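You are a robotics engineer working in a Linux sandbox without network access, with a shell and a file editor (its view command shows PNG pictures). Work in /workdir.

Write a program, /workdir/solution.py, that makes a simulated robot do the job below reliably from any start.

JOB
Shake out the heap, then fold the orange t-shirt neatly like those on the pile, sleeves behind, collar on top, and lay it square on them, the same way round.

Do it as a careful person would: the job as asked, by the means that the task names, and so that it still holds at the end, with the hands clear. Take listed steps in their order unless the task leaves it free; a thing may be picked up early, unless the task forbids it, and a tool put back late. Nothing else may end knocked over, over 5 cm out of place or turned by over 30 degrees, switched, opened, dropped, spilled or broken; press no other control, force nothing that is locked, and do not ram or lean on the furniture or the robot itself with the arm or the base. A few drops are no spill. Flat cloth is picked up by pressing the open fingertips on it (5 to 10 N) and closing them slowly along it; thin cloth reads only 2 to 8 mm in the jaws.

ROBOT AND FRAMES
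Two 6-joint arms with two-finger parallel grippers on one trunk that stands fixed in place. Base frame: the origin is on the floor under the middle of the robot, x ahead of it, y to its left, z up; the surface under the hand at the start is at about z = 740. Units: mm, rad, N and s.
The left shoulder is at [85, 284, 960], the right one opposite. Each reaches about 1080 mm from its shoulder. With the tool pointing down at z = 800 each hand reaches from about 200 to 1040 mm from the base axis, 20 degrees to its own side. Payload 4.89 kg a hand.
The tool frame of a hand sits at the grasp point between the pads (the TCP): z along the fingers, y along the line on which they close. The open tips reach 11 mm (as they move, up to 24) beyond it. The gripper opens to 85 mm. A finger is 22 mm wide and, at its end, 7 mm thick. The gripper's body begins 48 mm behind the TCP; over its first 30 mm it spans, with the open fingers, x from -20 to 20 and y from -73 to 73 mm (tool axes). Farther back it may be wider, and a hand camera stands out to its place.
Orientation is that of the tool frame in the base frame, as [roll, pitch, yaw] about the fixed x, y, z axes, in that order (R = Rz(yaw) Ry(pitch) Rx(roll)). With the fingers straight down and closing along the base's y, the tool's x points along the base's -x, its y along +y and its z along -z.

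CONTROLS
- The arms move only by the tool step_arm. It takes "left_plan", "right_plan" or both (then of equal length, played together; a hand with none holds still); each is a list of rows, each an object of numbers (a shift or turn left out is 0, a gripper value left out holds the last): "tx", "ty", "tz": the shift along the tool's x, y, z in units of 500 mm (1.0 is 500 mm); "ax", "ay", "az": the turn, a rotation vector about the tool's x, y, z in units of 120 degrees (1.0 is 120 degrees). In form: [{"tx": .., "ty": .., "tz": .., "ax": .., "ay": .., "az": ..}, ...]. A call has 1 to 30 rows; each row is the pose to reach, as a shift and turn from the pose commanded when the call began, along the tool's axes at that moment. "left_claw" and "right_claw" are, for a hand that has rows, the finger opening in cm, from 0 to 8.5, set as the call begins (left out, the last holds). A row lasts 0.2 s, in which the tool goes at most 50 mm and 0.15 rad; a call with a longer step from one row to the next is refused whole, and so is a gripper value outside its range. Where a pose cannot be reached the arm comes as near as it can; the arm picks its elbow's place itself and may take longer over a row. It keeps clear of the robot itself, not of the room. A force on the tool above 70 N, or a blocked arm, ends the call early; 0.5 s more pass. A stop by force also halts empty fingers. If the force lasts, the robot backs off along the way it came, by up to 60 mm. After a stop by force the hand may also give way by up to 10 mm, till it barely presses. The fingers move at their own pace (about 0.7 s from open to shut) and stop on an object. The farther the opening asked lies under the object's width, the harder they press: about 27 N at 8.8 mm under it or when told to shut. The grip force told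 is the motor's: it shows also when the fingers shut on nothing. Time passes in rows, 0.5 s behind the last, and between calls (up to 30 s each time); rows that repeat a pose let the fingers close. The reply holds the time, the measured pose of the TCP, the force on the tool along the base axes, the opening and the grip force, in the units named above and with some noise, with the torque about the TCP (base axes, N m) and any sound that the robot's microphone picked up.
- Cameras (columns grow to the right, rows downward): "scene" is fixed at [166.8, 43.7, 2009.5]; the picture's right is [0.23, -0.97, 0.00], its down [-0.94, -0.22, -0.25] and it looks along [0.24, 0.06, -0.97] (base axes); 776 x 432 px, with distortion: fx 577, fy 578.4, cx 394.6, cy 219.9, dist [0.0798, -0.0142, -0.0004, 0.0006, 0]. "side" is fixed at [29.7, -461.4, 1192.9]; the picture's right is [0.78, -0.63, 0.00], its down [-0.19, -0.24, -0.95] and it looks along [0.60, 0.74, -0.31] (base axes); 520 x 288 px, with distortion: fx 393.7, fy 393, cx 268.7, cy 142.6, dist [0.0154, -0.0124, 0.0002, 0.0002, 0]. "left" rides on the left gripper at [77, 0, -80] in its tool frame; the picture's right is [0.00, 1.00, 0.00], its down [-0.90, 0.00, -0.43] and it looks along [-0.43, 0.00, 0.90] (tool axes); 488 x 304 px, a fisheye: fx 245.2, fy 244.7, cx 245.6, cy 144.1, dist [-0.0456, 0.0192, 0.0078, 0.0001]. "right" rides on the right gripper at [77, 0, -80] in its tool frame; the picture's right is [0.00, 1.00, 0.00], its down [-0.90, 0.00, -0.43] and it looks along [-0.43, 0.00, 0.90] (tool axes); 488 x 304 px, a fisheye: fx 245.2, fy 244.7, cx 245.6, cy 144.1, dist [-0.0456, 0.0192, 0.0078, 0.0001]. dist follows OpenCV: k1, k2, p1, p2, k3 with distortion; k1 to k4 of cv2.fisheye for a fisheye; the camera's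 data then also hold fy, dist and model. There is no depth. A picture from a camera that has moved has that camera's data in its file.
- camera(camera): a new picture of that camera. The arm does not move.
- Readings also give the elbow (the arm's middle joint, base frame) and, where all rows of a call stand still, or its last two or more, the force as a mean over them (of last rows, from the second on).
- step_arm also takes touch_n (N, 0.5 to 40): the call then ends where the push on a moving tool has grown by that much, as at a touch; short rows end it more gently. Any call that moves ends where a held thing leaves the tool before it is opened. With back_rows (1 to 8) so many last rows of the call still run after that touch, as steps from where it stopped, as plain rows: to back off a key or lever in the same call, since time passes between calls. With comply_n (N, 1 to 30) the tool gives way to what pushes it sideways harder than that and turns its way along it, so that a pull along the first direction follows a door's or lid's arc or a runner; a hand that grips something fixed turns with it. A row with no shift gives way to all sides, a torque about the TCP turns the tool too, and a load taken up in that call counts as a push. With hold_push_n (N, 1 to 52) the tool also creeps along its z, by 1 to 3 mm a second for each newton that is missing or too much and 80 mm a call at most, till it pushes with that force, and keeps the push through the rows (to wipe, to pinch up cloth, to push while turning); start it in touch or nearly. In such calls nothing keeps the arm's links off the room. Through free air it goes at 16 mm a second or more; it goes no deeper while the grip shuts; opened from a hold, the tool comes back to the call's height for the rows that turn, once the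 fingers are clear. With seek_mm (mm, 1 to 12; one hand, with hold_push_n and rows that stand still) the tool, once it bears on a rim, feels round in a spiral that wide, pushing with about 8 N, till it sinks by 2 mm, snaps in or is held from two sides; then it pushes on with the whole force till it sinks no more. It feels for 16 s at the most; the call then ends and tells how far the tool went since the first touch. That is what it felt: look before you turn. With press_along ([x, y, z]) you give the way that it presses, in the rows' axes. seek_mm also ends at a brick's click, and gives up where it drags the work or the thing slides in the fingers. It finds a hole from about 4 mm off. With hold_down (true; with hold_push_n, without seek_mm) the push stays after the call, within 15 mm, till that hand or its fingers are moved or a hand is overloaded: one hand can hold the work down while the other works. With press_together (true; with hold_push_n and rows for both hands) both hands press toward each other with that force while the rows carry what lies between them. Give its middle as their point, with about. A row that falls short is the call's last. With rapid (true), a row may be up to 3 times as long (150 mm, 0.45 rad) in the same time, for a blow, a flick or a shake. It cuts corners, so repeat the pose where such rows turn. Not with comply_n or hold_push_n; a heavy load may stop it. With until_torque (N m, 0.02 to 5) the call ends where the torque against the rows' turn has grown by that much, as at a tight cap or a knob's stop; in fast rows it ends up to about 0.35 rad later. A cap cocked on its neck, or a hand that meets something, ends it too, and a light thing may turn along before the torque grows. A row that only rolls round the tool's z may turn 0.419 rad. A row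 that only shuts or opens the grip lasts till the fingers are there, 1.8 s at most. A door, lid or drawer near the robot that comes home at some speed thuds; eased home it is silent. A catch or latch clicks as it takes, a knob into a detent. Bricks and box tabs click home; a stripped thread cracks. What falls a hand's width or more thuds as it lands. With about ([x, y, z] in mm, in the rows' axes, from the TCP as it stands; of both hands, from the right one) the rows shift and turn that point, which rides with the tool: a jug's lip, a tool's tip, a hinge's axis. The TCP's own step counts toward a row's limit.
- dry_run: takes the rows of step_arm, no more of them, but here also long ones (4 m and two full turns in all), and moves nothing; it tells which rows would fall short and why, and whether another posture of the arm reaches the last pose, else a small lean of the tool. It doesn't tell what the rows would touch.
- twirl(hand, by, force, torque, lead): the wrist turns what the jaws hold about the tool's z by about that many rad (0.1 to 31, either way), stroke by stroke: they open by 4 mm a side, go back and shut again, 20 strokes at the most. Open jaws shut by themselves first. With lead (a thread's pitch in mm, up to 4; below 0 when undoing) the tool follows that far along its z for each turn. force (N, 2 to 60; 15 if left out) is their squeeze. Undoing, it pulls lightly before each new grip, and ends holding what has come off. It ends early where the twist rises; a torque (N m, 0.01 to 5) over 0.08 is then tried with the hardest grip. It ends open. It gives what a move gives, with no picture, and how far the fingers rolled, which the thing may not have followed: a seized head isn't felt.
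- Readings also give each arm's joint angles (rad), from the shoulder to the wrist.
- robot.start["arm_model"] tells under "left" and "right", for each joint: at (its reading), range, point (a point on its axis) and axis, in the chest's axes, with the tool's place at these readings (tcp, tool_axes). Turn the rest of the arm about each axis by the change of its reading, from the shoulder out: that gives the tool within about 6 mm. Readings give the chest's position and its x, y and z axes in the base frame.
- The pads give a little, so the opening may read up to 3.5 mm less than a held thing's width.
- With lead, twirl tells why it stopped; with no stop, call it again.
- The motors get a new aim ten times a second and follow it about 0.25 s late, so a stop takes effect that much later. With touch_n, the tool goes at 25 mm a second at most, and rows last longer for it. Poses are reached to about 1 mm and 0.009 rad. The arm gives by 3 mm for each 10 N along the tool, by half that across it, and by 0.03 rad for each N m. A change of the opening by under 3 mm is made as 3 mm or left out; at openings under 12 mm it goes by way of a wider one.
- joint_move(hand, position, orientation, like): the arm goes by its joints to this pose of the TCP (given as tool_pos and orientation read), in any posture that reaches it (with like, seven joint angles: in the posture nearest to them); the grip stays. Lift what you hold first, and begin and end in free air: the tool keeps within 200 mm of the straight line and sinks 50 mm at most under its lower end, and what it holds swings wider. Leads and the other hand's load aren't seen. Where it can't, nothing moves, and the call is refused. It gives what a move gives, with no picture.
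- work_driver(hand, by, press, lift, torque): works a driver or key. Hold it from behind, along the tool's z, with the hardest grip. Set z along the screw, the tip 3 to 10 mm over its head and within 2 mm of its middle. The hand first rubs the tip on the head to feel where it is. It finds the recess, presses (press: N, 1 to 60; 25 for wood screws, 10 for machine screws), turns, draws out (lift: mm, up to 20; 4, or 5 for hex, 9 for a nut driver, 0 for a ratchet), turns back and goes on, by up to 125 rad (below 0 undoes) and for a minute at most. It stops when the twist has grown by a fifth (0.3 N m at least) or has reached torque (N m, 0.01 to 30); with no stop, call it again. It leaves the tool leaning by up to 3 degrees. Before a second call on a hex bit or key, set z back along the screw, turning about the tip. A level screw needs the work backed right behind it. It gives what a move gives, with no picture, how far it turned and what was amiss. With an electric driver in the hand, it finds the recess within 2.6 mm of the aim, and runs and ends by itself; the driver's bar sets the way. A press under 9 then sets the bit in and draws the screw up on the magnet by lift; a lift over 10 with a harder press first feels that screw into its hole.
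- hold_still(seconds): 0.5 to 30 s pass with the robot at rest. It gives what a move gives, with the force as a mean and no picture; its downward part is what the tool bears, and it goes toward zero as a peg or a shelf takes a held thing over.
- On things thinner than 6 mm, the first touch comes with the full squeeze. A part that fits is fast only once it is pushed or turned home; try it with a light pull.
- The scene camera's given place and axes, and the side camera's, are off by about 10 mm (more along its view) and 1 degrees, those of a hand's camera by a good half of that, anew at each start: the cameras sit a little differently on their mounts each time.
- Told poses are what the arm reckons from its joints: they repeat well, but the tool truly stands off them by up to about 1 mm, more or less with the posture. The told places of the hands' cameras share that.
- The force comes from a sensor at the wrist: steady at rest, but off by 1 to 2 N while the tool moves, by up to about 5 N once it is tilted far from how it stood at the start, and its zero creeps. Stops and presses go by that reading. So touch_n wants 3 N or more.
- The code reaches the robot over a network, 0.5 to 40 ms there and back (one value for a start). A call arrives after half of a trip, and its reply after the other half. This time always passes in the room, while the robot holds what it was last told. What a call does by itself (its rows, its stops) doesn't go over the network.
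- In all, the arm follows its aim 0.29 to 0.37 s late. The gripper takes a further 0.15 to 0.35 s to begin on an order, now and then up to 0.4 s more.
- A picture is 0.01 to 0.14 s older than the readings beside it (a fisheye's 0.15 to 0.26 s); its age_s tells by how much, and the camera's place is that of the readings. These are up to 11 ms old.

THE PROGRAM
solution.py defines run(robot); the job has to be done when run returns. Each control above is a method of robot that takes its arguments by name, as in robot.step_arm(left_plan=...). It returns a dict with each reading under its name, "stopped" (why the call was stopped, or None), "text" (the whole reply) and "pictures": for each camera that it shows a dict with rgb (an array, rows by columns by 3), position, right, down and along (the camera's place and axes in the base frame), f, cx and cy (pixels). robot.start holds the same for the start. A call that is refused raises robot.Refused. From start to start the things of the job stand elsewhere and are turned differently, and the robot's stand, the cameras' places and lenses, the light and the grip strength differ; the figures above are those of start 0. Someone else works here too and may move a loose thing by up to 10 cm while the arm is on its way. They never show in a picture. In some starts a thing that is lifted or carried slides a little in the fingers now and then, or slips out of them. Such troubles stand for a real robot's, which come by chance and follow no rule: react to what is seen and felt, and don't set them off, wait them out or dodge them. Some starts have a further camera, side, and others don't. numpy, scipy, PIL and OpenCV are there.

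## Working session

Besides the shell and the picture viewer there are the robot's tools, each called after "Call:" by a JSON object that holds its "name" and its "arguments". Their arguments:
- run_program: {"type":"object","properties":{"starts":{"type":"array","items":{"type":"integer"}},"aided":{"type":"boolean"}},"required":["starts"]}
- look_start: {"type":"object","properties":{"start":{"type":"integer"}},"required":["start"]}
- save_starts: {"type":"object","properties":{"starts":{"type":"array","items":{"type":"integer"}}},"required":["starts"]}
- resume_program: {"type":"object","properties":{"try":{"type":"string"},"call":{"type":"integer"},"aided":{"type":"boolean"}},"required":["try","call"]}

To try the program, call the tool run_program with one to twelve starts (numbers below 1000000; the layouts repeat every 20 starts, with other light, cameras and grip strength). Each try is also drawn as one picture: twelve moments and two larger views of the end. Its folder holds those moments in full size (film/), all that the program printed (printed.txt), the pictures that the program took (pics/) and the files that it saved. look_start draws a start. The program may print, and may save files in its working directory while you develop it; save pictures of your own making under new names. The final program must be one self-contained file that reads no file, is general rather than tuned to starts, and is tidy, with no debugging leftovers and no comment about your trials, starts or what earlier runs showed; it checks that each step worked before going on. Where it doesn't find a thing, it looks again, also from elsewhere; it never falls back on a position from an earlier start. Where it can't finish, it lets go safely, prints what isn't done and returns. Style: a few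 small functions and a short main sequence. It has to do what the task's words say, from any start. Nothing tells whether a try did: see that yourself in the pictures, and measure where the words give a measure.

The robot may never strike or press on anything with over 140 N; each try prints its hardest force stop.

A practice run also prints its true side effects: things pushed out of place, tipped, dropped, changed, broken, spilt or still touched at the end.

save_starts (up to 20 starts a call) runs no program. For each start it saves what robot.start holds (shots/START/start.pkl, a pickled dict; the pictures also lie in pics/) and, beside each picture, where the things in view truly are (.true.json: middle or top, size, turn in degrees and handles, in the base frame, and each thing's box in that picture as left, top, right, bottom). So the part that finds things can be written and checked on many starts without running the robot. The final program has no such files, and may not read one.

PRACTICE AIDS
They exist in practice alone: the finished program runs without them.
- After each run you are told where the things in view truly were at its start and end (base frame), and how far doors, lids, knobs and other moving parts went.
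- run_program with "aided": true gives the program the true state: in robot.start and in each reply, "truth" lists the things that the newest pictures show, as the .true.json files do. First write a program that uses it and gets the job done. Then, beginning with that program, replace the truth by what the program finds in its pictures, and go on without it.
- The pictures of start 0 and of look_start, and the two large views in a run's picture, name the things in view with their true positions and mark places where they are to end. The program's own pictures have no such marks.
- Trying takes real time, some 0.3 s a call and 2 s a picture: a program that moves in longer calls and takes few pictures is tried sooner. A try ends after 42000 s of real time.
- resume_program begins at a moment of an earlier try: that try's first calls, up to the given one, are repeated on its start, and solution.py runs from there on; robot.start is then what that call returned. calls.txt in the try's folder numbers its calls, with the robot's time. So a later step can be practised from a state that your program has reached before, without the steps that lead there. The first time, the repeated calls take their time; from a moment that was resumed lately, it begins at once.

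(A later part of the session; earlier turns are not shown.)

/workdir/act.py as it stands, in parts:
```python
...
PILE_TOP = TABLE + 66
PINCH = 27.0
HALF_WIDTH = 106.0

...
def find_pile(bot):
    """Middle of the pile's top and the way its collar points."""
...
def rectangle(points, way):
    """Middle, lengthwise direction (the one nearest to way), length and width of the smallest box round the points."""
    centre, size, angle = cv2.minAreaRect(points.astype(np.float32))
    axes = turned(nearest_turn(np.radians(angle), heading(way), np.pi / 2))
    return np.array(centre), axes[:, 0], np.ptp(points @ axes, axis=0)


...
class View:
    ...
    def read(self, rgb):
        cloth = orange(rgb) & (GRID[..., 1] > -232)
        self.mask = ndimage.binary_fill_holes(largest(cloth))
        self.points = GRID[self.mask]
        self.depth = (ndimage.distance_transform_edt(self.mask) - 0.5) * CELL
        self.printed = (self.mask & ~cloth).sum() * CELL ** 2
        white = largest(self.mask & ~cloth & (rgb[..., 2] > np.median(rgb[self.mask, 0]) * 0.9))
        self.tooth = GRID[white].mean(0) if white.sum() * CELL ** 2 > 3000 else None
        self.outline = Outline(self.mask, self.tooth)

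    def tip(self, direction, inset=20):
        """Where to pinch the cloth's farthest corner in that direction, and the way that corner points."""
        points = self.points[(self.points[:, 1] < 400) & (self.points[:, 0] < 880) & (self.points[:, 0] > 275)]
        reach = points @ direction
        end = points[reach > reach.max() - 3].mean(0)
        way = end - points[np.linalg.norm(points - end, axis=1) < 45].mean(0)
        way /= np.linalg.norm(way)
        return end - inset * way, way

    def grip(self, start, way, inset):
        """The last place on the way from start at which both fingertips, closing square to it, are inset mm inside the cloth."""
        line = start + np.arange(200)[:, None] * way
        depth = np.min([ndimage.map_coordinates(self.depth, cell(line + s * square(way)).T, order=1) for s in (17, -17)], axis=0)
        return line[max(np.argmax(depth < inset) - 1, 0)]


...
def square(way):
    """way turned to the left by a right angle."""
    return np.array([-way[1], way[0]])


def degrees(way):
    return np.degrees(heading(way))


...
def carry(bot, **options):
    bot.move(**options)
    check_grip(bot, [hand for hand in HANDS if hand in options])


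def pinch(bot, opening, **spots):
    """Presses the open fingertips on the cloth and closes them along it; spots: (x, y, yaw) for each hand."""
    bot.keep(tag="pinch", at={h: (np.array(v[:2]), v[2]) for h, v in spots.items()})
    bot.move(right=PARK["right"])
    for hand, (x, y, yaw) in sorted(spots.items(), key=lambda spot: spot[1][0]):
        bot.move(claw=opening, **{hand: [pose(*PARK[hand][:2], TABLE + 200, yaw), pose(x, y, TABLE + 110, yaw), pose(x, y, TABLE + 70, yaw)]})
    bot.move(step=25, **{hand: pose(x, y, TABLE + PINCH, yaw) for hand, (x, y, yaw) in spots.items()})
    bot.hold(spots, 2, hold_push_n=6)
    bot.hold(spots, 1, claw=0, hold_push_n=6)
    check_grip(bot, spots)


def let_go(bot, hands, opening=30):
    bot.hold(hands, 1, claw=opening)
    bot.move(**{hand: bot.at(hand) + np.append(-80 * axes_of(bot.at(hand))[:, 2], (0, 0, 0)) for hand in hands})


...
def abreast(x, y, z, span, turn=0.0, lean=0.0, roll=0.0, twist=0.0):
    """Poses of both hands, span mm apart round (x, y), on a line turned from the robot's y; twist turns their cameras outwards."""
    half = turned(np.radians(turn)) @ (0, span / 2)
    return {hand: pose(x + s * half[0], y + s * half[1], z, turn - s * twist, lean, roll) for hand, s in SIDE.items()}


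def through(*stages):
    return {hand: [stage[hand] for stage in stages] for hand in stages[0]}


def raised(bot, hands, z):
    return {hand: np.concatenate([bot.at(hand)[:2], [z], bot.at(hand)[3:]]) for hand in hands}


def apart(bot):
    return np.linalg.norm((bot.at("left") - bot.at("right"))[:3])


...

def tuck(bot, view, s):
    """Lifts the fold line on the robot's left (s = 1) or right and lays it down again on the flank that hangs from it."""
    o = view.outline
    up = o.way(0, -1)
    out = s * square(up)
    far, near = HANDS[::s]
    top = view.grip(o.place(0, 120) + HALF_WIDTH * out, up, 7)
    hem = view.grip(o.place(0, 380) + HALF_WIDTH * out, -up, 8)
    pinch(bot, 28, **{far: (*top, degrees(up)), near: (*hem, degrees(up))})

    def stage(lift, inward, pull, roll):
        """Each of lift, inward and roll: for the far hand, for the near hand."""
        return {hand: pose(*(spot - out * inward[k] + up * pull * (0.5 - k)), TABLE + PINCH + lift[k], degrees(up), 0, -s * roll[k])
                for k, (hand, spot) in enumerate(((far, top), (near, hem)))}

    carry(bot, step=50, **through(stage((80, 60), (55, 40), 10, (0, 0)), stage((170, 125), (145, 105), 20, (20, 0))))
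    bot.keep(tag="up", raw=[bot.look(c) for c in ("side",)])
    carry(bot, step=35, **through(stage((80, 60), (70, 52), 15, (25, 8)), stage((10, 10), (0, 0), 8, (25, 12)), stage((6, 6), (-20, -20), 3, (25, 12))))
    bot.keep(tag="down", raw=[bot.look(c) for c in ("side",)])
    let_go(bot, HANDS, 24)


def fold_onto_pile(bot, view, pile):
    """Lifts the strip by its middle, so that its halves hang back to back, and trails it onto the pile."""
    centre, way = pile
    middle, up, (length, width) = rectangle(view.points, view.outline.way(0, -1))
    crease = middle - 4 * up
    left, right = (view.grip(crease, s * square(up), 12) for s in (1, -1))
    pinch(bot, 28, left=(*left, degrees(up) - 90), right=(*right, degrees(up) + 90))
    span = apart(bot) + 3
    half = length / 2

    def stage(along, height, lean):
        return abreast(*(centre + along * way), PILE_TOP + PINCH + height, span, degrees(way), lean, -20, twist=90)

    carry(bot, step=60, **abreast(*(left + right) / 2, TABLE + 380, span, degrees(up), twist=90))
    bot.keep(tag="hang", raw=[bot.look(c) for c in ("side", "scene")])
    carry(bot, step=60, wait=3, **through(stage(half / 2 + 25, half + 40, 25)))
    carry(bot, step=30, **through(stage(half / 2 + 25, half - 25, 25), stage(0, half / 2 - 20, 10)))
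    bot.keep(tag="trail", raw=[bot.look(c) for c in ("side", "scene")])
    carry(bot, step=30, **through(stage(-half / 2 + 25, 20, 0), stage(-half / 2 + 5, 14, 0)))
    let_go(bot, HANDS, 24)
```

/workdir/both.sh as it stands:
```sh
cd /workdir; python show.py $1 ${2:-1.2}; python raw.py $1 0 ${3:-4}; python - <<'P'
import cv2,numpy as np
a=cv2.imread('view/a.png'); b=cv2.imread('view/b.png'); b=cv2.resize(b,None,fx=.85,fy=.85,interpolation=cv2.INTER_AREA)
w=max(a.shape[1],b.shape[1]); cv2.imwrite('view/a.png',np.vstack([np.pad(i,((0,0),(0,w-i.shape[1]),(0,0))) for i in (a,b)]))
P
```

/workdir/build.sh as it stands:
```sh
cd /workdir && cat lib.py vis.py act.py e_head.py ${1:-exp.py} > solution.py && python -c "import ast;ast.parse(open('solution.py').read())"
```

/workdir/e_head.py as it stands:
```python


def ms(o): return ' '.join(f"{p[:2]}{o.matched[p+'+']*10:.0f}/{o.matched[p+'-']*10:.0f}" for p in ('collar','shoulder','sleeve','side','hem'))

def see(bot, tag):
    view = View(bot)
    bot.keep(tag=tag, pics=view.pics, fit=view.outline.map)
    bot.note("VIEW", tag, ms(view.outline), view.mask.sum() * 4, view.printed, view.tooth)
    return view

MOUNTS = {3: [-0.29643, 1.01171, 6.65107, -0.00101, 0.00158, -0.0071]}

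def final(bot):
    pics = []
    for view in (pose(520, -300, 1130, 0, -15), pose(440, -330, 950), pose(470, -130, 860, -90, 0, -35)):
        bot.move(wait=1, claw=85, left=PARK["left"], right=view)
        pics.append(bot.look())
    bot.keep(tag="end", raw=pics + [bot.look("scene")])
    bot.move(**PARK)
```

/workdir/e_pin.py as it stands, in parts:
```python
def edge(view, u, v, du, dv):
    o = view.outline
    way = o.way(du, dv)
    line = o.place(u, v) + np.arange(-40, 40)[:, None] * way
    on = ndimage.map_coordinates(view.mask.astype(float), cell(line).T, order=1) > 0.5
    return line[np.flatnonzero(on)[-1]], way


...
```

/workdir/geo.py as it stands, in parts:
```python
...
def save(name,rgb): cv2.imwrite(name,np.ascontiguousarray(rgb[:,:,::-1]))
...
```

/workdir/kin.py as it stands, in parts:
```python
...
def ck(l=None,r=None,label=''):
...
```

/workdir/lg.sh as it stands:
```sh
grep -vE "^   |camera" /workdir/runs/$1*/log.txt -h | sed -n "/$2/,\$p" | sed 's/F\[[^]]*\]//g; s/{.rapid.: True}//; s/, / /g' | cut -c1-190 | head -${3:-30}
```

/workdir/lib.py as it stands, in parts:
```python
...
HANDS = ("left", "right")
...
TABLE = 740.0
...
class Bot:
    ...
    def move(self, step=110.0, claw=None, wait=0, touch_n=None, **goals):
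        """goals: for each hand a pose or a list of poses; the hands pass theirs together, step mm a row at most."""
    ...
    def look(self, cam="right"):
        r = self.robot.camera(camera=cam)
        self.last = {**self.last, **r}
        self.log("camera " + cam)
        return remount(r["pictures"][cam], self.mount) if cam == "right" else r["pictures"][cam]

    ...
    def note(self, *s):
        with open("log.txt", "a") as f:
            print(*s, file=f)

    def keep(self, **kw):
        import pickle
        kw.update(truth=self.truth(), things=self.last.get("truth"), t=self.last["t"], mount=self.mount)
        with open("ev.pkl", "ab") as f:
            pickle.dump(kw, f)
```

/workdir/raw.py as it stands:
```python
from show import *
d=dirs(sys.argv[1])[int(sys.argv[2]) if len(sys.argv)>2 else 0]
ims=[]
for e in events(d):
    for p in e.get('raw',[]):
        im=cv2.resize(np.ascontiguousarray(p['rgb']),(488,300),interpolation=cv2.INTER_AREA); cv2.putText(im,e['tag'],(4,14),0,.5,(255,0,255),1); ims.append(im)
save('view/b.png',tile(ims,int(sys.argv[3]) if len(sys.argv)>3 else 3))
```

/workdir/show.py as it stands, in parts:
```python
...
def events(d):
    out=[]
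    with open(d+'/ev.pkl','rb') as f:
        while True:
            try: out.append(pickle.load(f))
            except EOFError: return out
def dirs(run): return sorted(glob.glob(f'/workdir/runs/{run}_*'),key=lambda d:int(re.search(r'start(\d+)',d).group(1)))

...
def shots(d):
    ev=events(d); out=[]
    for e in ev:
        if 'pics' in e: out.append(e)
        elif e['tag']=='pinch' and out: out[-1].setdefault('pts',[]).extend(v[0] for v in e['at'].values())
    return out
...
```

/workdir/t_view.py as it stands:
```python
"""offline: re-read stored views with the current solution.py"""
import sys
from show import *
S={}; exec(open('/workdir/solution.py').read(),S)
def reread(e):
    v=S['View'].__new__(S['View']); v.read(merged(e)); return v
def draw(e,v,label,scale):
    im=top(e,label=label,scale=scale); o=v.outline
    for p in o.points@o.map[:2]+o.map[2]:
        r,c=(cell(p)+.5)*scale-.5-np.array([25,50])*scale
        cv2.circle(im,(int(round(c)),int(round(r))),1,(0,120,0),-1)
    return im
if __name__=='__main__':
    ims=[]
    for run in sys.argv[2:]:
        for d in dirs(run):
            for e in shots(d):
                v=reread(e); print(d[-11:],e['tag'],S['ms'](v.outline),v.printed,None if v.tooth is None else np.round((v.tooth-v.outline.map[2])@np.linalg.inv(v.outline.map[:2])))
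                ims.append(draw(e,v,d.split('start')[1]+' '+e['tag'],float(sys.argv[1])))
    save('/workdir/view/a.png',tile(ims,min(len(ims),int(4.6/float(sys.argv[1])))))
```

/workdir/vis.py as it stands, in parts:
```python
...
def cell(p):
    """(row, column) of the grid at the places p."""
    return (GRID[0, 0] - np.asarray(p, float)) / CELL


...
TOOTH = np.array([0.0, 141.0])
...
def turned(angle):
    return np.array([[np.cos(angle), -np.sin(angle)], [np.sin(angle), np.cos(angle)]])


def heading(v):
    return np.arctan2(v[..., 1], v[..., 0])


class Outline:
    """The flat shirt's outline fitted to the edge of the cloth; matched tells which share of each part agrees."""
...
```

View /workdir/view/a.png

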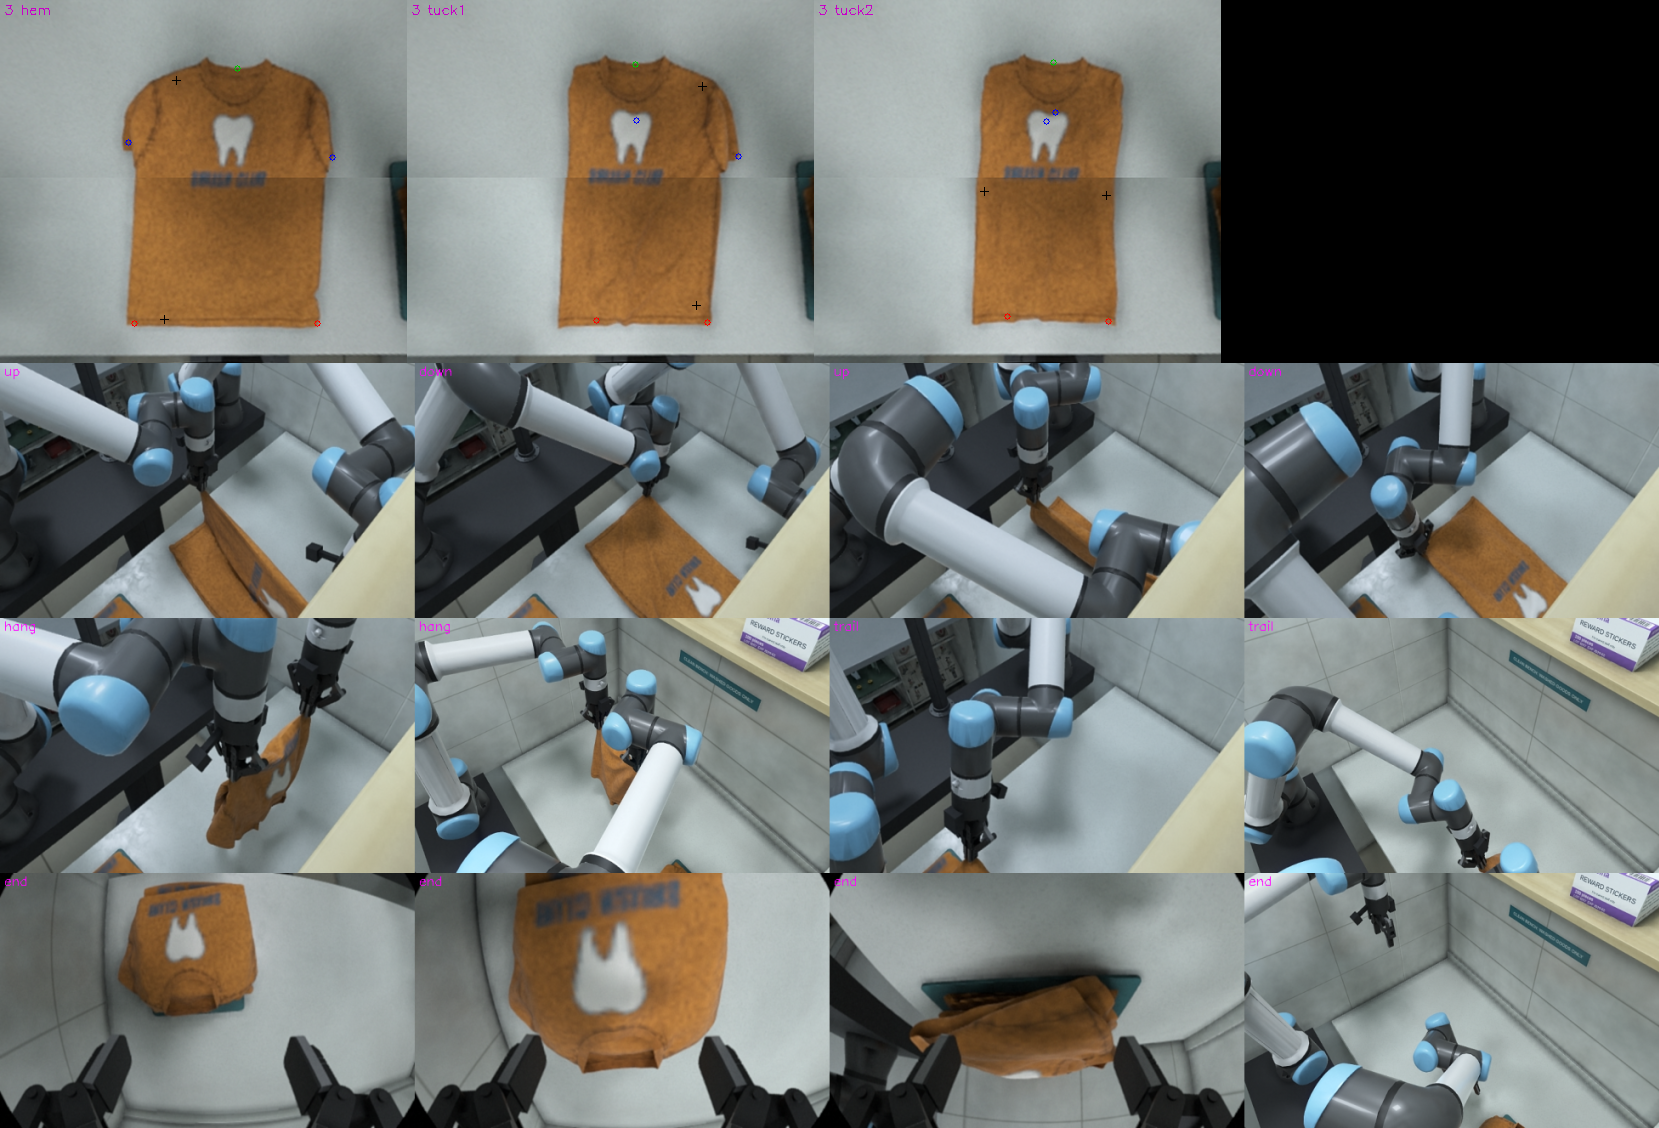

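```bash
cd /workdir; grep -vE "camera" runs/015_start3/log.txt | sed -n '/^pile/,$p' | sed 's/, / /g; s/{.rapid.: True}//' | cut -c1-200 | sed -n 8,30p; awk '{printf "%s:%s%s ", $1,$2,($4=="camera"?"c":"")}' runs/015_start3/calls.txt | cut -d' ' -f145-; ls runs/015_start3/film
```

```text
[ 259.2s t=299.7] step 2 None   | l [543 181 767 -92 0 0] F[0.5 0.1 0.2] w27.6 | r [536 -42 768 88 0 0] F[-0.2 -0.1 2.4] w28.4
       C[[316 139 742] [307 -46 743] [686 51 741] [671 69 741]] N[777 55 742] open 0.64 top 766.0
[ 269.3s t=300.8] step 2 None {'hold_push_n': 6}  | l [544 181 766 -92 0 0] F[-0.8 0.1 7.0] w27.6 | r [536 -42 768 88 0 0] F[-0.6 -0.1 4.5] w28.4
       C[[316 139 742] [308 -47 743] [686 51 741] [671 69 741]] N[777 55 742] open 0.64 top 766.0
[ 333.7s t=306.5] step 1 0 {'hold_push_n': 6}  | l [544 181 766 -92 0 0] F[-0.3 -0.7 6.4] w4.0 | r [536 -42 768 88 0 0] F[0.7 1.3 5.1] w2.8
       C[[325 142 742] [316 -49 743] [680 50 741] [663 69 741]] N[768 57 742] open 0.62 top 766.0
[ 377.6s t=308.4] step 6 None   | l [542 182 1117 -92 0 0] F[-0.4 -0.3 -1.2] w4.0 | r [537 -42 1117 88 0 0] F[-0.2 -0.4 -0.8] w2.4
       C[[530 179 861] [489 -27 866] [520 -58 915] [548 110 932]] N[555 72 846] open 0.13 top 1103.0
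       C[[530 179 861] [489 -27 866] [520 -58 915] [548 110 932]] N[554 72 846] open 0.13 top 1103.0
       C[[529 179 861] [488 -27 866] [519 -58 915] [547 110 932]] N[554 72 846] open 0.13 top 1104.0
[ 446.0s t=311.1] step 10 None   | l [588 -208 1117 -84 25 -20] F[-1.5 -1.2 -2.3] w3.6 | r [612 -433 1118 96 25 -20] F[-1.2 1.0 -0.1] w2.4
       C[[597 -195 870] [569 -438 870] [610 -462 922] [603 -272 932]] N[636 -327 850] open 0.15 top 1113.0
[ 526.6s t=314.0] step 10 None   | l [444 -224 934 -84 10 -20] F[-0.9 -0.6 -1.5] w3.6 | r [468 -451 934 96 10 -20] F[-0.4 0.4 1.0] w2.4
       C[[576 -193 748] [555 -444 749] [548 -460 755] [568 -261 811]] N[622 -330 742] open 0.27 top 929.0
       C[[576 -193 748] [555 -444 749] [548 -460 755] [568 -261 811]] N[622 -330 742] open 0.27 top 929.0
       C[[576 -193 748] [555 -444 749] [548 -459 755] [568 -261 811]] N[622 -330 742] open 0.27 top 929.0
[ 584.3s t=315.9] step 6 None   | l [327 -237 846 -84 0 -20] F[-0.3 0.3 -1.0] w3.6 | r [352 -462 847 96 0 -20] F[0.4 0.6 1.7] w2.4
       C[[538 -203 768] [551 -451 744] [510 -463 747] [504 -269 819]] N[580 -337 815] open 0.38 top 846.0
[ 600.2s t=317.4] step 1 24 {}  | l [327 -237 846 -84 0 -20] F[-0.7 0.2 -1.0] w23.6 | r [352 -462 847 96 0 -20] F[0.1 0.5 1.8] w24.4
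       C[[538 -203 768] [552 -451 744] [527 -466 746] [504 -269 818]] N[587 -334 810] open 0.38 top 846.0
[ 606.2s t=318.3] step 1 None   | l [326 -209 922 -84 0 -20] F[-1.6 -0.1 -1.3] w23.6 | r [351 -435 923 97 0 -20] F[-0.7 0.9 1.7] w24.4
       C[[538 -203 768] [552 -451 744] [527 -466 746] [504 -269 818]] N[587 -334 810] open 0.38 top 846.0
[ 607.6s t=320.3] step 7 85   | l [481 358 1202 0 0 0] F[-0.5 -0.7 -1.7] w85.2 | r [521 -300 1130 0 -15 0] F[0.3 -0.6 0.5] w85.2
145:236.4 146:236.4c 147:237.7 148:237.7c 149:239.3 150:241.6 151:243.9 152:245.0 153:246.1 154:247.6 155:249.3 156:249.3c 157:251.6 158:251.6c 159:253.1 160:254.1 161:255.9 162:258.2 163:259.9 164:259.9c 165:261.2 166:261.2c 167:262.8 168:265.1 169:267.3 170:268.4 171:269.5 172:275.2 173:276.9 174:276.9c 175:279.2 176:279.2c 177:280.7 178:281.6 179:283.3 180:285.3 181:288.0 182:288.0c 183:290.2 184:290.2c 185:292.0 186:292.0c 187:292.9 188:296.3 189:298.6 190:299.7 191:300.8 192:306.5 193:308.4 194:308.4c 195:308.4c 196:311.1 197:314.0 198:314.0c 199:314.0c 200:315.9 201:317.4 202:318.3 203:320.3 204:320.4c 205:321.6 206:321.6c 207:323.8 208:323.8c 209:323.8c 210:325.7 
00_173s.png
01_184s.png
02_206s.png
03_221s.png
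04_232s.png
05_245s.png
06_275s.png
07_290s.png
08_306s.png
09_308s.png
10_324s.png
11_326s.png
```

View /workdir/runs/015_start3/film.png

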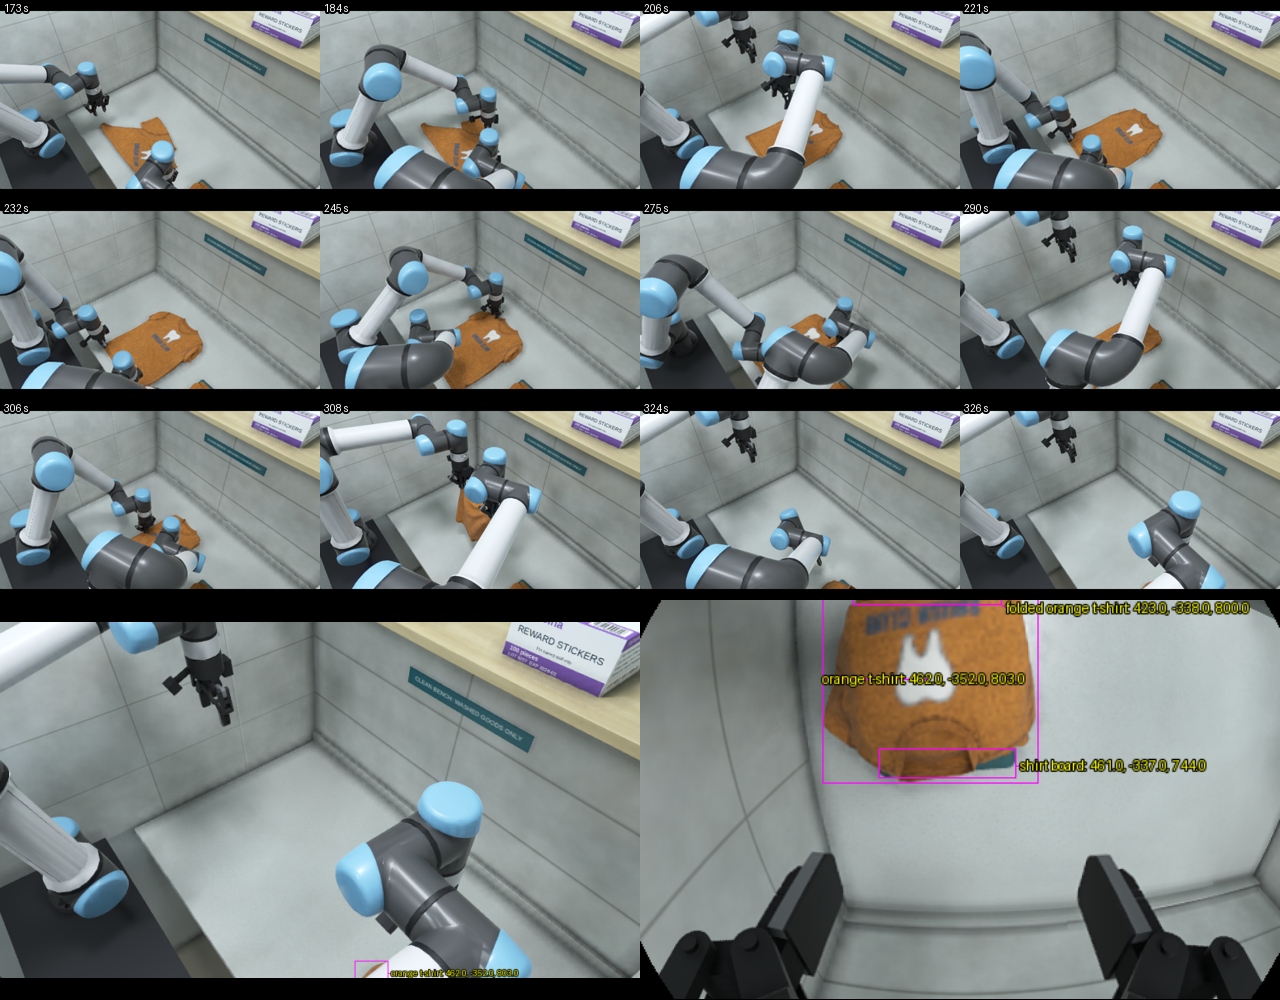

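```bash
cd /workdir; python - <<'P'
s=open('act.py').read()
s=s.replace('''        self.outline = Outline(self.mask, self.tooth)
''','''        self.outline = Outline(self.mask, self.tooth)
        if self.tooth is not None:
            lower = self.outline.edge[:, 0] < self.tooth[0] - 50
            self.up = turned(np.angle(np.exp(4j * heading(self.outline.outward[lower])).sum()) / 4)[:, 0]

    def spot(self, u, v):
        """Of a shirt that lies front up, collar away: the place u to the left of its middle and v below its top."""
        return self.tooth + (TOOTH[1] - v) * self.up + u * square(self.up)

    def extent(self, start, way):
        """How far the cloth goes on from start."""
        return np.argmax(ndimage.map_coordinates(self.depth, cell(start + np.arange(500)[:, None] * way).T, order=1) < 0)
''')
a=s.index("def tuck(bot"); b=s.index("    pinch(bot, 28, **{far:")
s=s[:a]+'''def tuck(bot, view, s):
    """Lifts the fold line on the robot's left (s = 1) or right and lays it down again on the flank that hangs from it."""
    up, out = view.up, s * square(view.up)
    far, near = HANDS[::s]
    side = np.median([view.extent(view.spot(0, v), out) for v in range(360, 450, 10)])
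    top = view.grip(view.spot(s * (HALF_WIDTH - 8), 120), up, 7)
    hem = view.grip(view.spot(s * (side - 176 + HALF_WIDTH - 3), 380), -up, 8)
'''+s[b:]
a=s.index("def fold_onto_pile")
s=s[:a]+'''def fold_in_half(bot, view):
    """Lifts the strip by its middle, both ends staying on the bench, and draws it over the hem, which turns under."""
    up = view.up
    crease = view.spot(0, (TOOTH[1] + view.extent(view.tooth, -up)) / 2 + 6)
    left, right = (view.grip(crease, s * square(up), 18) for s in (1, -1))
    pinch(bot, 28, left=(*left, degrees(up) - 90), right=(*right, degrees(up) + 90))
    span = apart(bot)

    def stage(along, lift, lean, pull=8):
        return abreast(*((left + right) / 2 + along * up), TABLE + PINCH + lift, span + pull, degrees(up), lean, twist=90)

    carry(bot, step=50, **through(stage(100, 185, 0), stage(-50, 195, 10)))
    bot.keep(tag="lift", raw=[bot.look(c) for c in ("side",)])
    carry(bot, step=35, **through(stage(-120, 130, 20), stage(-170, 30, 25), stage(-195, 12, 25, 3)))
    bot.keep(tag="folded", raw=[bot.look(c) for c in ("side",)])
    let_go(bot, HANDS, 24)


def put_on_pile(bot, view, pile):
    """Pinches all layers at the shoulders, so that the fold hangs down, and trails the shirt onto the pile."""
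    centre, way = pile
    middle, up, (length, width) = rectangle(view.points, view.up)
    left, right = (view.grip(middle + s * (width / 2 - 28) * square(up), up, 7) for s in (1, -1))
    ahead = min((left - middle) @ up, (right - middle) @ up, length / 2 - 36)
    left, right = (middle + ahead * up + s * (width / 2 - 28) * square(up) for s in (1, -1))
    bot.note("put", length, width, ahead)
    pinch(bot, 30, left=(*left, degrees(up)), right=(*right, degrees(up)))
    span = apart(bot) + 5
    drop = length / 2 + ahead

    def stage(along, lift, lean):
        return abreast(*(centre + along * way), PILE_TOP + PINCH + lift, span, degrees(way), lean, -20)

    carry(bot, step=50, **through(abreast(*(middle + (ahead - 0.7 * drop) * up), TABLE + PINCH + drop, span, degrees(up)),
                                  abreast(*(middle + (ahead - 0.7 * drop) * up), TABLE + 370, span, degrees(up))))
    bot.keep(tag="hang", raw=[bot.look(c) for c in ("side", "scene")])
    carry(bot, step=60, wait=3, **stage(-length / 2, drop + 50, 0))
    carry(bot, step=30, **through(stage(-length / 2, drop - 5, 0), stage(ahead - 15, 25, 0), stage(ahead, 14, 0)))
    let_go(bot, HANDS, 26)
'''
open('act.py','w').write(s)
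s=open('e_head.py').read()
s=s.replace('''    return view
''','''    if view.tooth is not None:
        bot.note("   PROFILE", round(degrees(view.up), 1), [(v, int(view.extent(view.spot(0, v), square(view.up))), int(view.extent(view.spot(0, v), -square(view.up)))) for v in (45, 120, 220, 330, 440)],
                 [int(view.extent(view.spot(u, 141), s * view.up)) for s in (1, -1) for u in (90, 0, -90)])
    return view
''',1)
open('e_head.py','w').write(s)
P
cat > e_fold.py <<'P'

def run(robot):
    bot = Bot(robot)
    bot.mount = np.array(MOUNTS[3])
    view = see(bot, "hem")
    tuck(bot, view, 1)
    view = see(bot, "tuck1")
    tuck(bot, view, -1)
    view = see(bot, "tuck2")
    fold_in_half(bot, view)
    view = see(bot, "half")
    put_on_pile(bot, view, find_pile(bot))
    final(bot)
P
sh build.sh e_fold.py; cat > /tmp/k1.py <<'P'
import sys; sys.path.insert(0,'/workdir')
from kin import *
def two(x,y,z,span,turn,lean,roll,tw=(0,0),label=''):
    t=np.radians(turn); h=np.array([-np.sin(t),np.cos(t)])*span/2
    ck((x+h[0],y+h[1],z,turn+tw[0],lean,roll),(x-h[0],y-h[1],z,turn+tw[1],lean,roll),label)
for a in [(560,80,767,160,0,0,0),(300,-335,1090,165,8,0,-20),(300,-335,1090,165,-8,0,-20),(410,-335,1090,165,-8,0,-20),(620,-335,850,165,8,0,-20),(620,-345,850,165,-8,0,-20),(620,-345,850,165,-8,0,-12)]: two(*a)
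for a in [(640,80,950,180,0,0,0),(345,80,780,180,0,25,0)]: two(*a,tw=(-90,90))
P
python /tmp/k1.py
python - <<'P'
import sys; sys.argv=['x']
from t_view import *
for run in ('014','015'):
  for e in shots(dirs(run)[0])[-3:]:
    view=reread(e); sq=S['square']
    print(run,e['tag'],round(S['degrees'](view.up),1),[(v, int(view.extent(view.spot(0, v), sq(view.up))), int(view.extent(view.spot(0, v), -sq(view.up)))) for v in (45, 120, 220, 330, 440)],[int(view.extent(view.spot(u, 141), s * view.up)) for s in (1, -1) for u in (90, 0, -90)], [np.round([(p-view.tooth)@sq(view.up),141-(p-view.tooth)@view.up]).tolist() for p in e.get('pts',[])])
P
```

```text
 l[560, 160, 767, 0, 0, 0] el1.98 r[560, 0, 767, 0, 0, 0] el1.70 mutual(16, 'grip', 'grip')
 l[289, -253, 1090, 8, 0, -20] el1.43 r[311, -417, 1090, 8, 0, -20] el2.19 mutual(35, 'grip', 'grip')
 l[311, -253, 1090, -8, 0, -20] el1.40 r[289, -417, 1090, -8, 0, -20] el2.22 mutual(35, 'grip', 'grip')
 l[421, -253, 1090, -8, 0, -20] el1.22 r[399, -417, 1090, -8, 0, -20] el2.07 mutual(35, 'grip', 'grip')
 l[609, -253, 850, 8, 0, -20] el1.07 r[631, -417, 850, 8, 0, -20] el1.90 mutual(35, 'grip', 'grip')
 l[631, -263, 850, -8, 0, -20] el0.95 r[609, -427, 850, -8, 0, -20] el1.97 mutual(35, 'grip', 'grip')
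 l[631, -263, 850, -8, 0, -12] el0.81 r[609, -427, 850, -8, 0, -12] el1.97 side(21, 'w1') mutual(26, 'grip', 'grip')
 l[640, 170, 950, -90, 0, 0] el1.61 r[640, -10, 950, 90, 0, 0] el1.34 mutual(96, 'w3', 'w3')
 l[345, 170, 780, -90, 25, 0] el2.69 r[345, -10, 780, 90, 25, 0] el2.31 mutual(96, 'w3', 'w3')
014 hem -2.1 [(45, 144, 149), (120, 197, 178), (220, 173, 170), (330, 173, 170), (440, 177, 166)] [120, 124, 125, 349, 346, 345] [[104.0, 42.0], [108.0, 481.0]]
014 tuck1 -2.9 [(45, 108, 136), (120, 102, 175), (220, 93, 164), (330, 97, 158), (440, 98, 154)] [109, 119, 117, 367, 352, 350] [[-100.0, 41.0], [-87.0, 481.0]]
014 tuck2 -4.9 [(45, 109, 100), (120, 105, 104), (220, 100, 101), (330, 95, 101), (440, 89, 96)] [121, 127, 115, 262, 342, 340] []
015 hem -2.2 [(45, 144, 150), (120, 196, 177), (220, 172, 169), (330, 174, 169), (440, 178, 167)] [121, 124, 125, 347, 345, 342] [[106.0, 43.0], [111.0, 479.0]]
015 tuck1 -2.6 [(45, 109, 151), (120, 114, 190), (220, 111, 166), (330, 116, 165), (440, 113, 160)] [119, 126, 122, 356, 348, 344] [[-127.0, 50.0], [-134.0, 450.0]]
015 tuck2 -1.1 [(45, 113, 134), (120, 119, 138), (220, 121, 126), (330, 125, 126), (440, 127, 134)] [120, 126, 120, 347, 343, 345] [[111.0, 252.0], [-112.0, 254.0]]
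```

```bash
cd /workdir; sed -i 's/HALF_WIDTH = 106.0/HALF_WIDTH = 104.0/; s/(HALF_WIDTH - 8), 120/HALF_WIDTH, 120/; s/side - 176 + HALF_WIDTH - 3/side - 172 + HALF_WIDTH/; s/width \/ 2 - 28/width \/ 2 - 26/g' act.py; sh build.sh e_fold.py
```

```text
(no output)
```

Call:
{"name": "resume_program", "arguments": {"try": "014_start3", "call": 144, "aided": true}}

```text
start 3: the program ran to its end; ended at 348 s after 79 calls; force stops 0; side effects: none; picture: runs/016_start3/film.png
truly, at the start (base frame, mm): orange t-shirt middle [491.0, 87.0, 772.0], its own corners (two of the hem, then the upper outer ends) [[428.0, 97.0, 741.0], [502.0, 84.0, 741.0], [573.0, -1.0, 741.0], [440.0, 20.0, 741.0]], the middle of its top edge [538.0, -22.0, 743.0], 18% lying open; folded orange t-shirt middle [456.0, -334.0, 800.0], turned -85.0 degrees; folded orange t-shirt middle [462.0, -336.0, 779.0], turned -84.0 degrees; folded orange t-shirt middle [468.0, -332.0, 758.0], turned -87.0 degrees; shirt board middle [461.0, -337.0, 744.0], turned -86.0 degrees
truly, at the end (base frame, mm): orange t-shirt middle [374.0, -377.0, 800.0], its own corners (two of the hem, then the upper outer ends) [[348.0, -234.0, 774.0], [259.0, -337.0, 742.0], [403.0, -472.0, 753.0], [327.0, -263.0, 798.0]], the middle of its top edge [427.0, -444.0, 758.0], 28% lying open; folded orange t-shirt middle [456.0, -334.0, 800.0], turned -85.0 degrees; folded orange t-shirt middle [462.0, -336.0, 779.0], turned -84.0 degrees; folded orange t-shirt middle [468.0, -332.0, 758.0], turned -87.0 degrees; shirt board middle [461.0, -337.0, 744.0], turned -86.0 degrees
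```

```bash
cd /workdir; sh both.sh 016 1.1 4; grep -E "VIEW|PROF|put|stretched|SHORT|LOST|pile|stopped" runs/016*/log.txt | cut -c1-300
```

```text
VIEW hem co9/8 sh9/8 sl1/1 si10/9 he10/10 161316 8572.0 [643.79980178  68.22200198]
   PROFILE -2.2 [(45, 144, 150), (120, 196, 177), (220, 172, 171), (330, 174, 169), (440, 178, 167)] [120, 124, 125, 349, 346, 342]
VIEW tuck1 co9/9 sh5/9 sl0/1 si0/10 he6/10 133884 8240.0 [650.49805447  86.11089494]
   PROFILE -2.8 [(45, 112, 148), (120, 109, 189), (220, 106, 168), (330, 112, 169), (440, 115, 167)] [117, 123, 122, 357, 350, 348]
VIEW tuck2 co9/9 sh3/4 sl0/0 si6/0 he9/2 101616 8132.0 [653.67346939  72.76841171]
   PROFILE -1.9 [(45, 114, 109), (120, 113, 103), (220, 114, 97), (330, 120, 97), (440, 123, 100)] [115, 118, 121, 352, 347, 350]
VIEW half co9/10 sh8/5 sl0/0 si0/0 he0/0 58556 9228.0 [456.70229008  82.95504665]
   PROFILE -8.1 [(45, 119, 106), (120, 139, 113), (220, 145, 115), (330, 0, 0), (440, 438, 0)] [103, 120, 121, 112, 105, 109]
pile [ 454. -337.] 5.440331935882568 [232.37708608 206.3045856 ]
put 244.0081881142351 290.38140574590324 -1.50737959754323e-14
```

View /workdir/view/a.png

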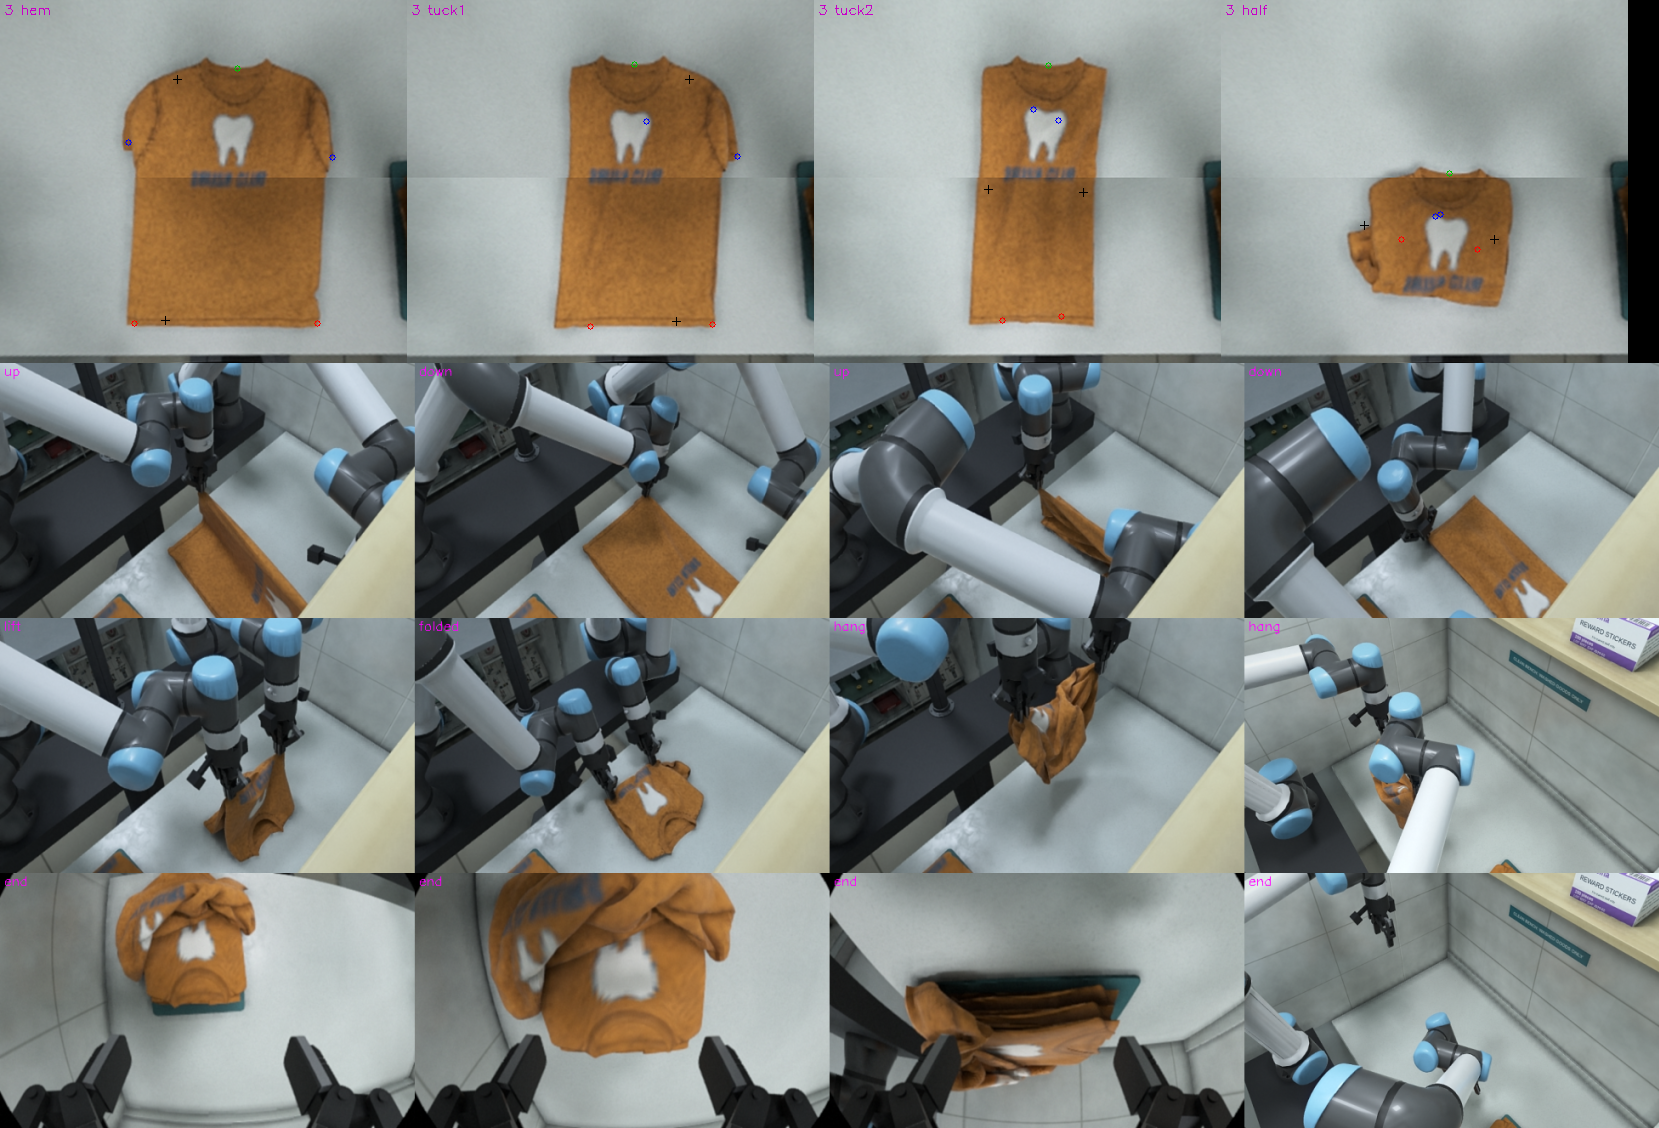

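```bash
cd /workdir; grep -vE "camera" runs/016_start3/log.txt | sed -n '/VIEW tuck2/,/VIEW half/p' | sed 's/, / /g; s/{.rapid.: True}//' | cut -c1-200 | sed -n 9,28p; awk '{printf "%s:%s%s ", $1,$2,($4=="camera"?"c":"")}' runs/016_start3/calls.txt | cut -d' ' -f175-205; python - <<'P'
import sys; sys.argv=['x']
from show import *
ev=events(dirs('016')[0])
ims=[cv2.resize(e['raw'][0]['rgb'][100:288,130:400],None,fx=2.5,fy=2.5,interpolation=cv2.INTER_CUBIC) for e in ev if e['tag'] in('lift','folded')]
save('/workdir/view/a.png',np.hstack(ims))
P
```

```text
[ 557.4s t=300.9] step 2 None   | l [548 173 768 -92 0 0] F[-1.3 -0.1 3.9] w28.4 | r [541 1 767 88 0 0] F[0.3 -0.3 0.6] w28.0
       C[[309 149 742] [316 41 742] [692 91 745] [673 46 741]] N[773 64 742] open 0.55 top 772.0
[ 582.1s t=302.0] step 2 None {'hold_push_n': 6}  | l [548 173 768 -92 0 0] F[-1.9 0.1 5.3] w28.4 | r [542 2 766 88 0 0] F[-0.7 -1.5 7.9] w28.0
       C[[309 149 742] [316 41 742] [692 91 745] [673 46 741]] N[773 64 742] open 0.55 top 772.0
[ 774.2s t=307.7] step 1 0 {'hold_push_n': 6}  | l [548 173 768 -92 0 0] F[-1.3 0.2 6.3] w2.8 | r [542 2 766 88 0 0] F[-0.7 -0.6 4.8] w3.2
       C[[320 154 742] [326 40 742] [683 91 745] [665 45 741]] N[764 67 742] open 0.53 top 771.0
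[ 821.9s t=310.3] step 9 None   | l [498 179 961 -92 10 0] F[0.1 -0.7 -1.2] w2.4 | r [492 -1 960 88 10 0] F[-0.2 0.1 -1.3] w3.2
       C[[458 162 742] [438 23 742] [510 93 780] [504 97 765]] N[578 75 742] open 0.23 top 946.0
       C[[458 162 742] [438 23 742] [510 93 780] [504 97 765]] N[578 75 742] open 0.23 top 946.0
[ 869.4s t=312.6] step 8 None   | l [354 182 779 -92 25 0] F[-0.1 -1.1 -1.5] w2.4 | r [347 6 780 88 25 0] F[-1.0 -0.1 -1.8] w3.2
       C[[457 162 741] [437 25 741] [501 92 763] [499 102 755]] N[577 75 742] open 0.32 top 788.0
       C[[457 162 741] [437 25 741] [501 92 763] [499 102 755]] N[577 75 742] open 0.32 top 788.0
[ 904.6s t=314.1] step 1 24 {}  | l [354 183 779 -92 25 0] F[-0.5 -1.0 -1.5] w24.4 | r [347 6 780 88 25 0] F[-0.9 0.1 -1.7] w24.0
       C[[457 162 741] [438 25 741] [502 92 762] [499 101 754]] N[577 75 742] open 0.32 top 788.0
[ 930.0s t=315.9] step 1 None   | l [319 182 851 -92 25 0] F[-0.4 -0.9 -1.9] w24.4 | r [314 6 852 88 25 0] F[-1.7 -0.4 -2.4] w24.0
       C[[457 162 741] [438 25 741] [502 92 762] [499 101 755]] N[577 75 742] open 0.32 top 787.0
[ 932.2s t=318.9] step 7 85   | l [480 360 1200 0 0 0] F[-0.5 -0.4 -0.5] w85.2 | r [470 90 1130 0 -12 0] F[0.7 0.1 0.4] w85.2
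       C[[457 162 741] [438 25 741] [502 92 762] [499 101 755]] N[577 75 742] open 0.32 top 787.0
       C[[457 162 741] [438 25 741] [502 92 762] [499 101 755]] N[577 75 742] open 0.32 top 787.0
[ 934.1s t=320.2] step 3 85   | l [480 360 1200 0 0 0] F[-0.6 0.2 -0.5] w85.2 | r [641 90 1100 0 0 0] F[-0.2 -0.4 -0.3] w85.2
175:282.3 176:282.3c 177:283.8 178:284.7 179:286.4 180:288.5 181:290.2 182:290.2c 183:291.5 184:291.5c 185:294.0 186:297.4 187:299.9 188:300.9 189:302.0 190:307.7 191:310.3 192:310.3c 193:312.6 194:312.6c 195:314.1 196:315.9 197:318.9 198:318.9c 199:320.2 200:320.3c 201:322.0 202:322.0c 203:323.0 204:324.9 205:326.7
```

View /workdir/view/a.png

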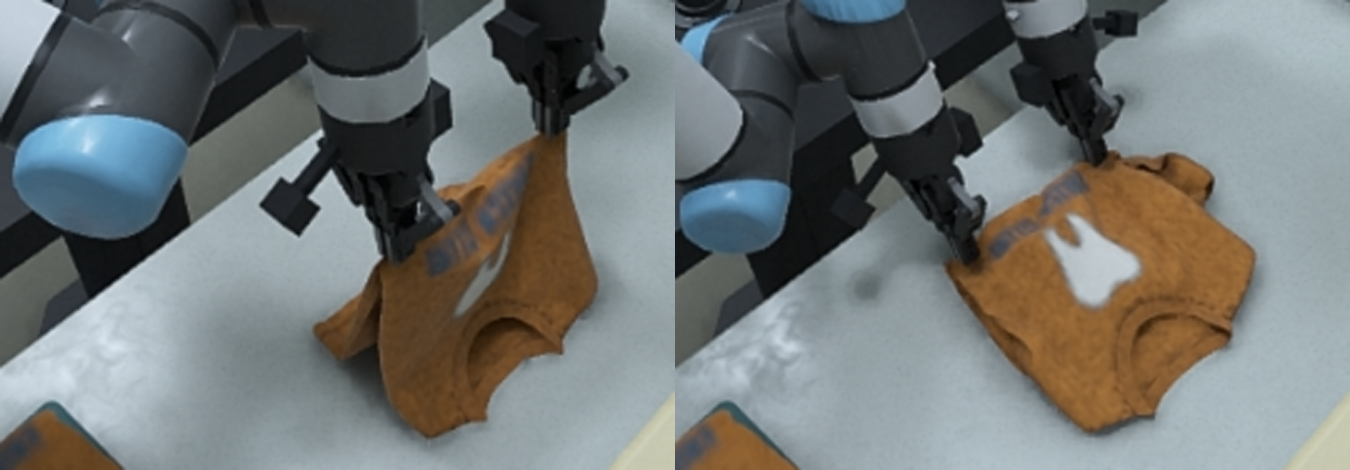

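```bash
cd /workdir; sed -i 's/^def pinch(bot, opening, \*\*spots):/def pinch(bot, opening, force=6, **spots):/; s/hold_push_n=6/hold_push_n=force/' act.py; cat > e_pin.py <<'P'

def run(robot):
    bot = Bot(robot)
    bot.mount = np.array(MOUNTS[3])
    view = see(bot, "strip")
    yaw = degrees(view.up)
    for v, opening, force, tw in ((450, 28, 14, 90), (370, 48, 6, 90), (290, 48, 14, 90), (90, 48, 10, 90)):
        l, r = (view.grip(view.spot(0, v), s * square(view.up), 24) for s in (1, -1))
        try:
            pinch(bot, opening, force, left=(*l, yaw - tw), right=(*r, yaw + tw))
        except Lost:
            pass
        bot.move(step=40, **raised(bot, HANDS, 830))
        bot.note("TRIAL", v, opening, force, [bot.last[h + "_grip_width"] for h in HANDS])
        bot.keep(tag=f"t{v}", raw=[bot.look(c) for c in ("left", "right", "side")])
        bot.move(step=40, **raised(bot, HANDS, 775))
        let_go(bot, HANDS, 45)
    view = see(bot, "after")
P
sh build.sh e_pin.py
```

```text
(no output)
```

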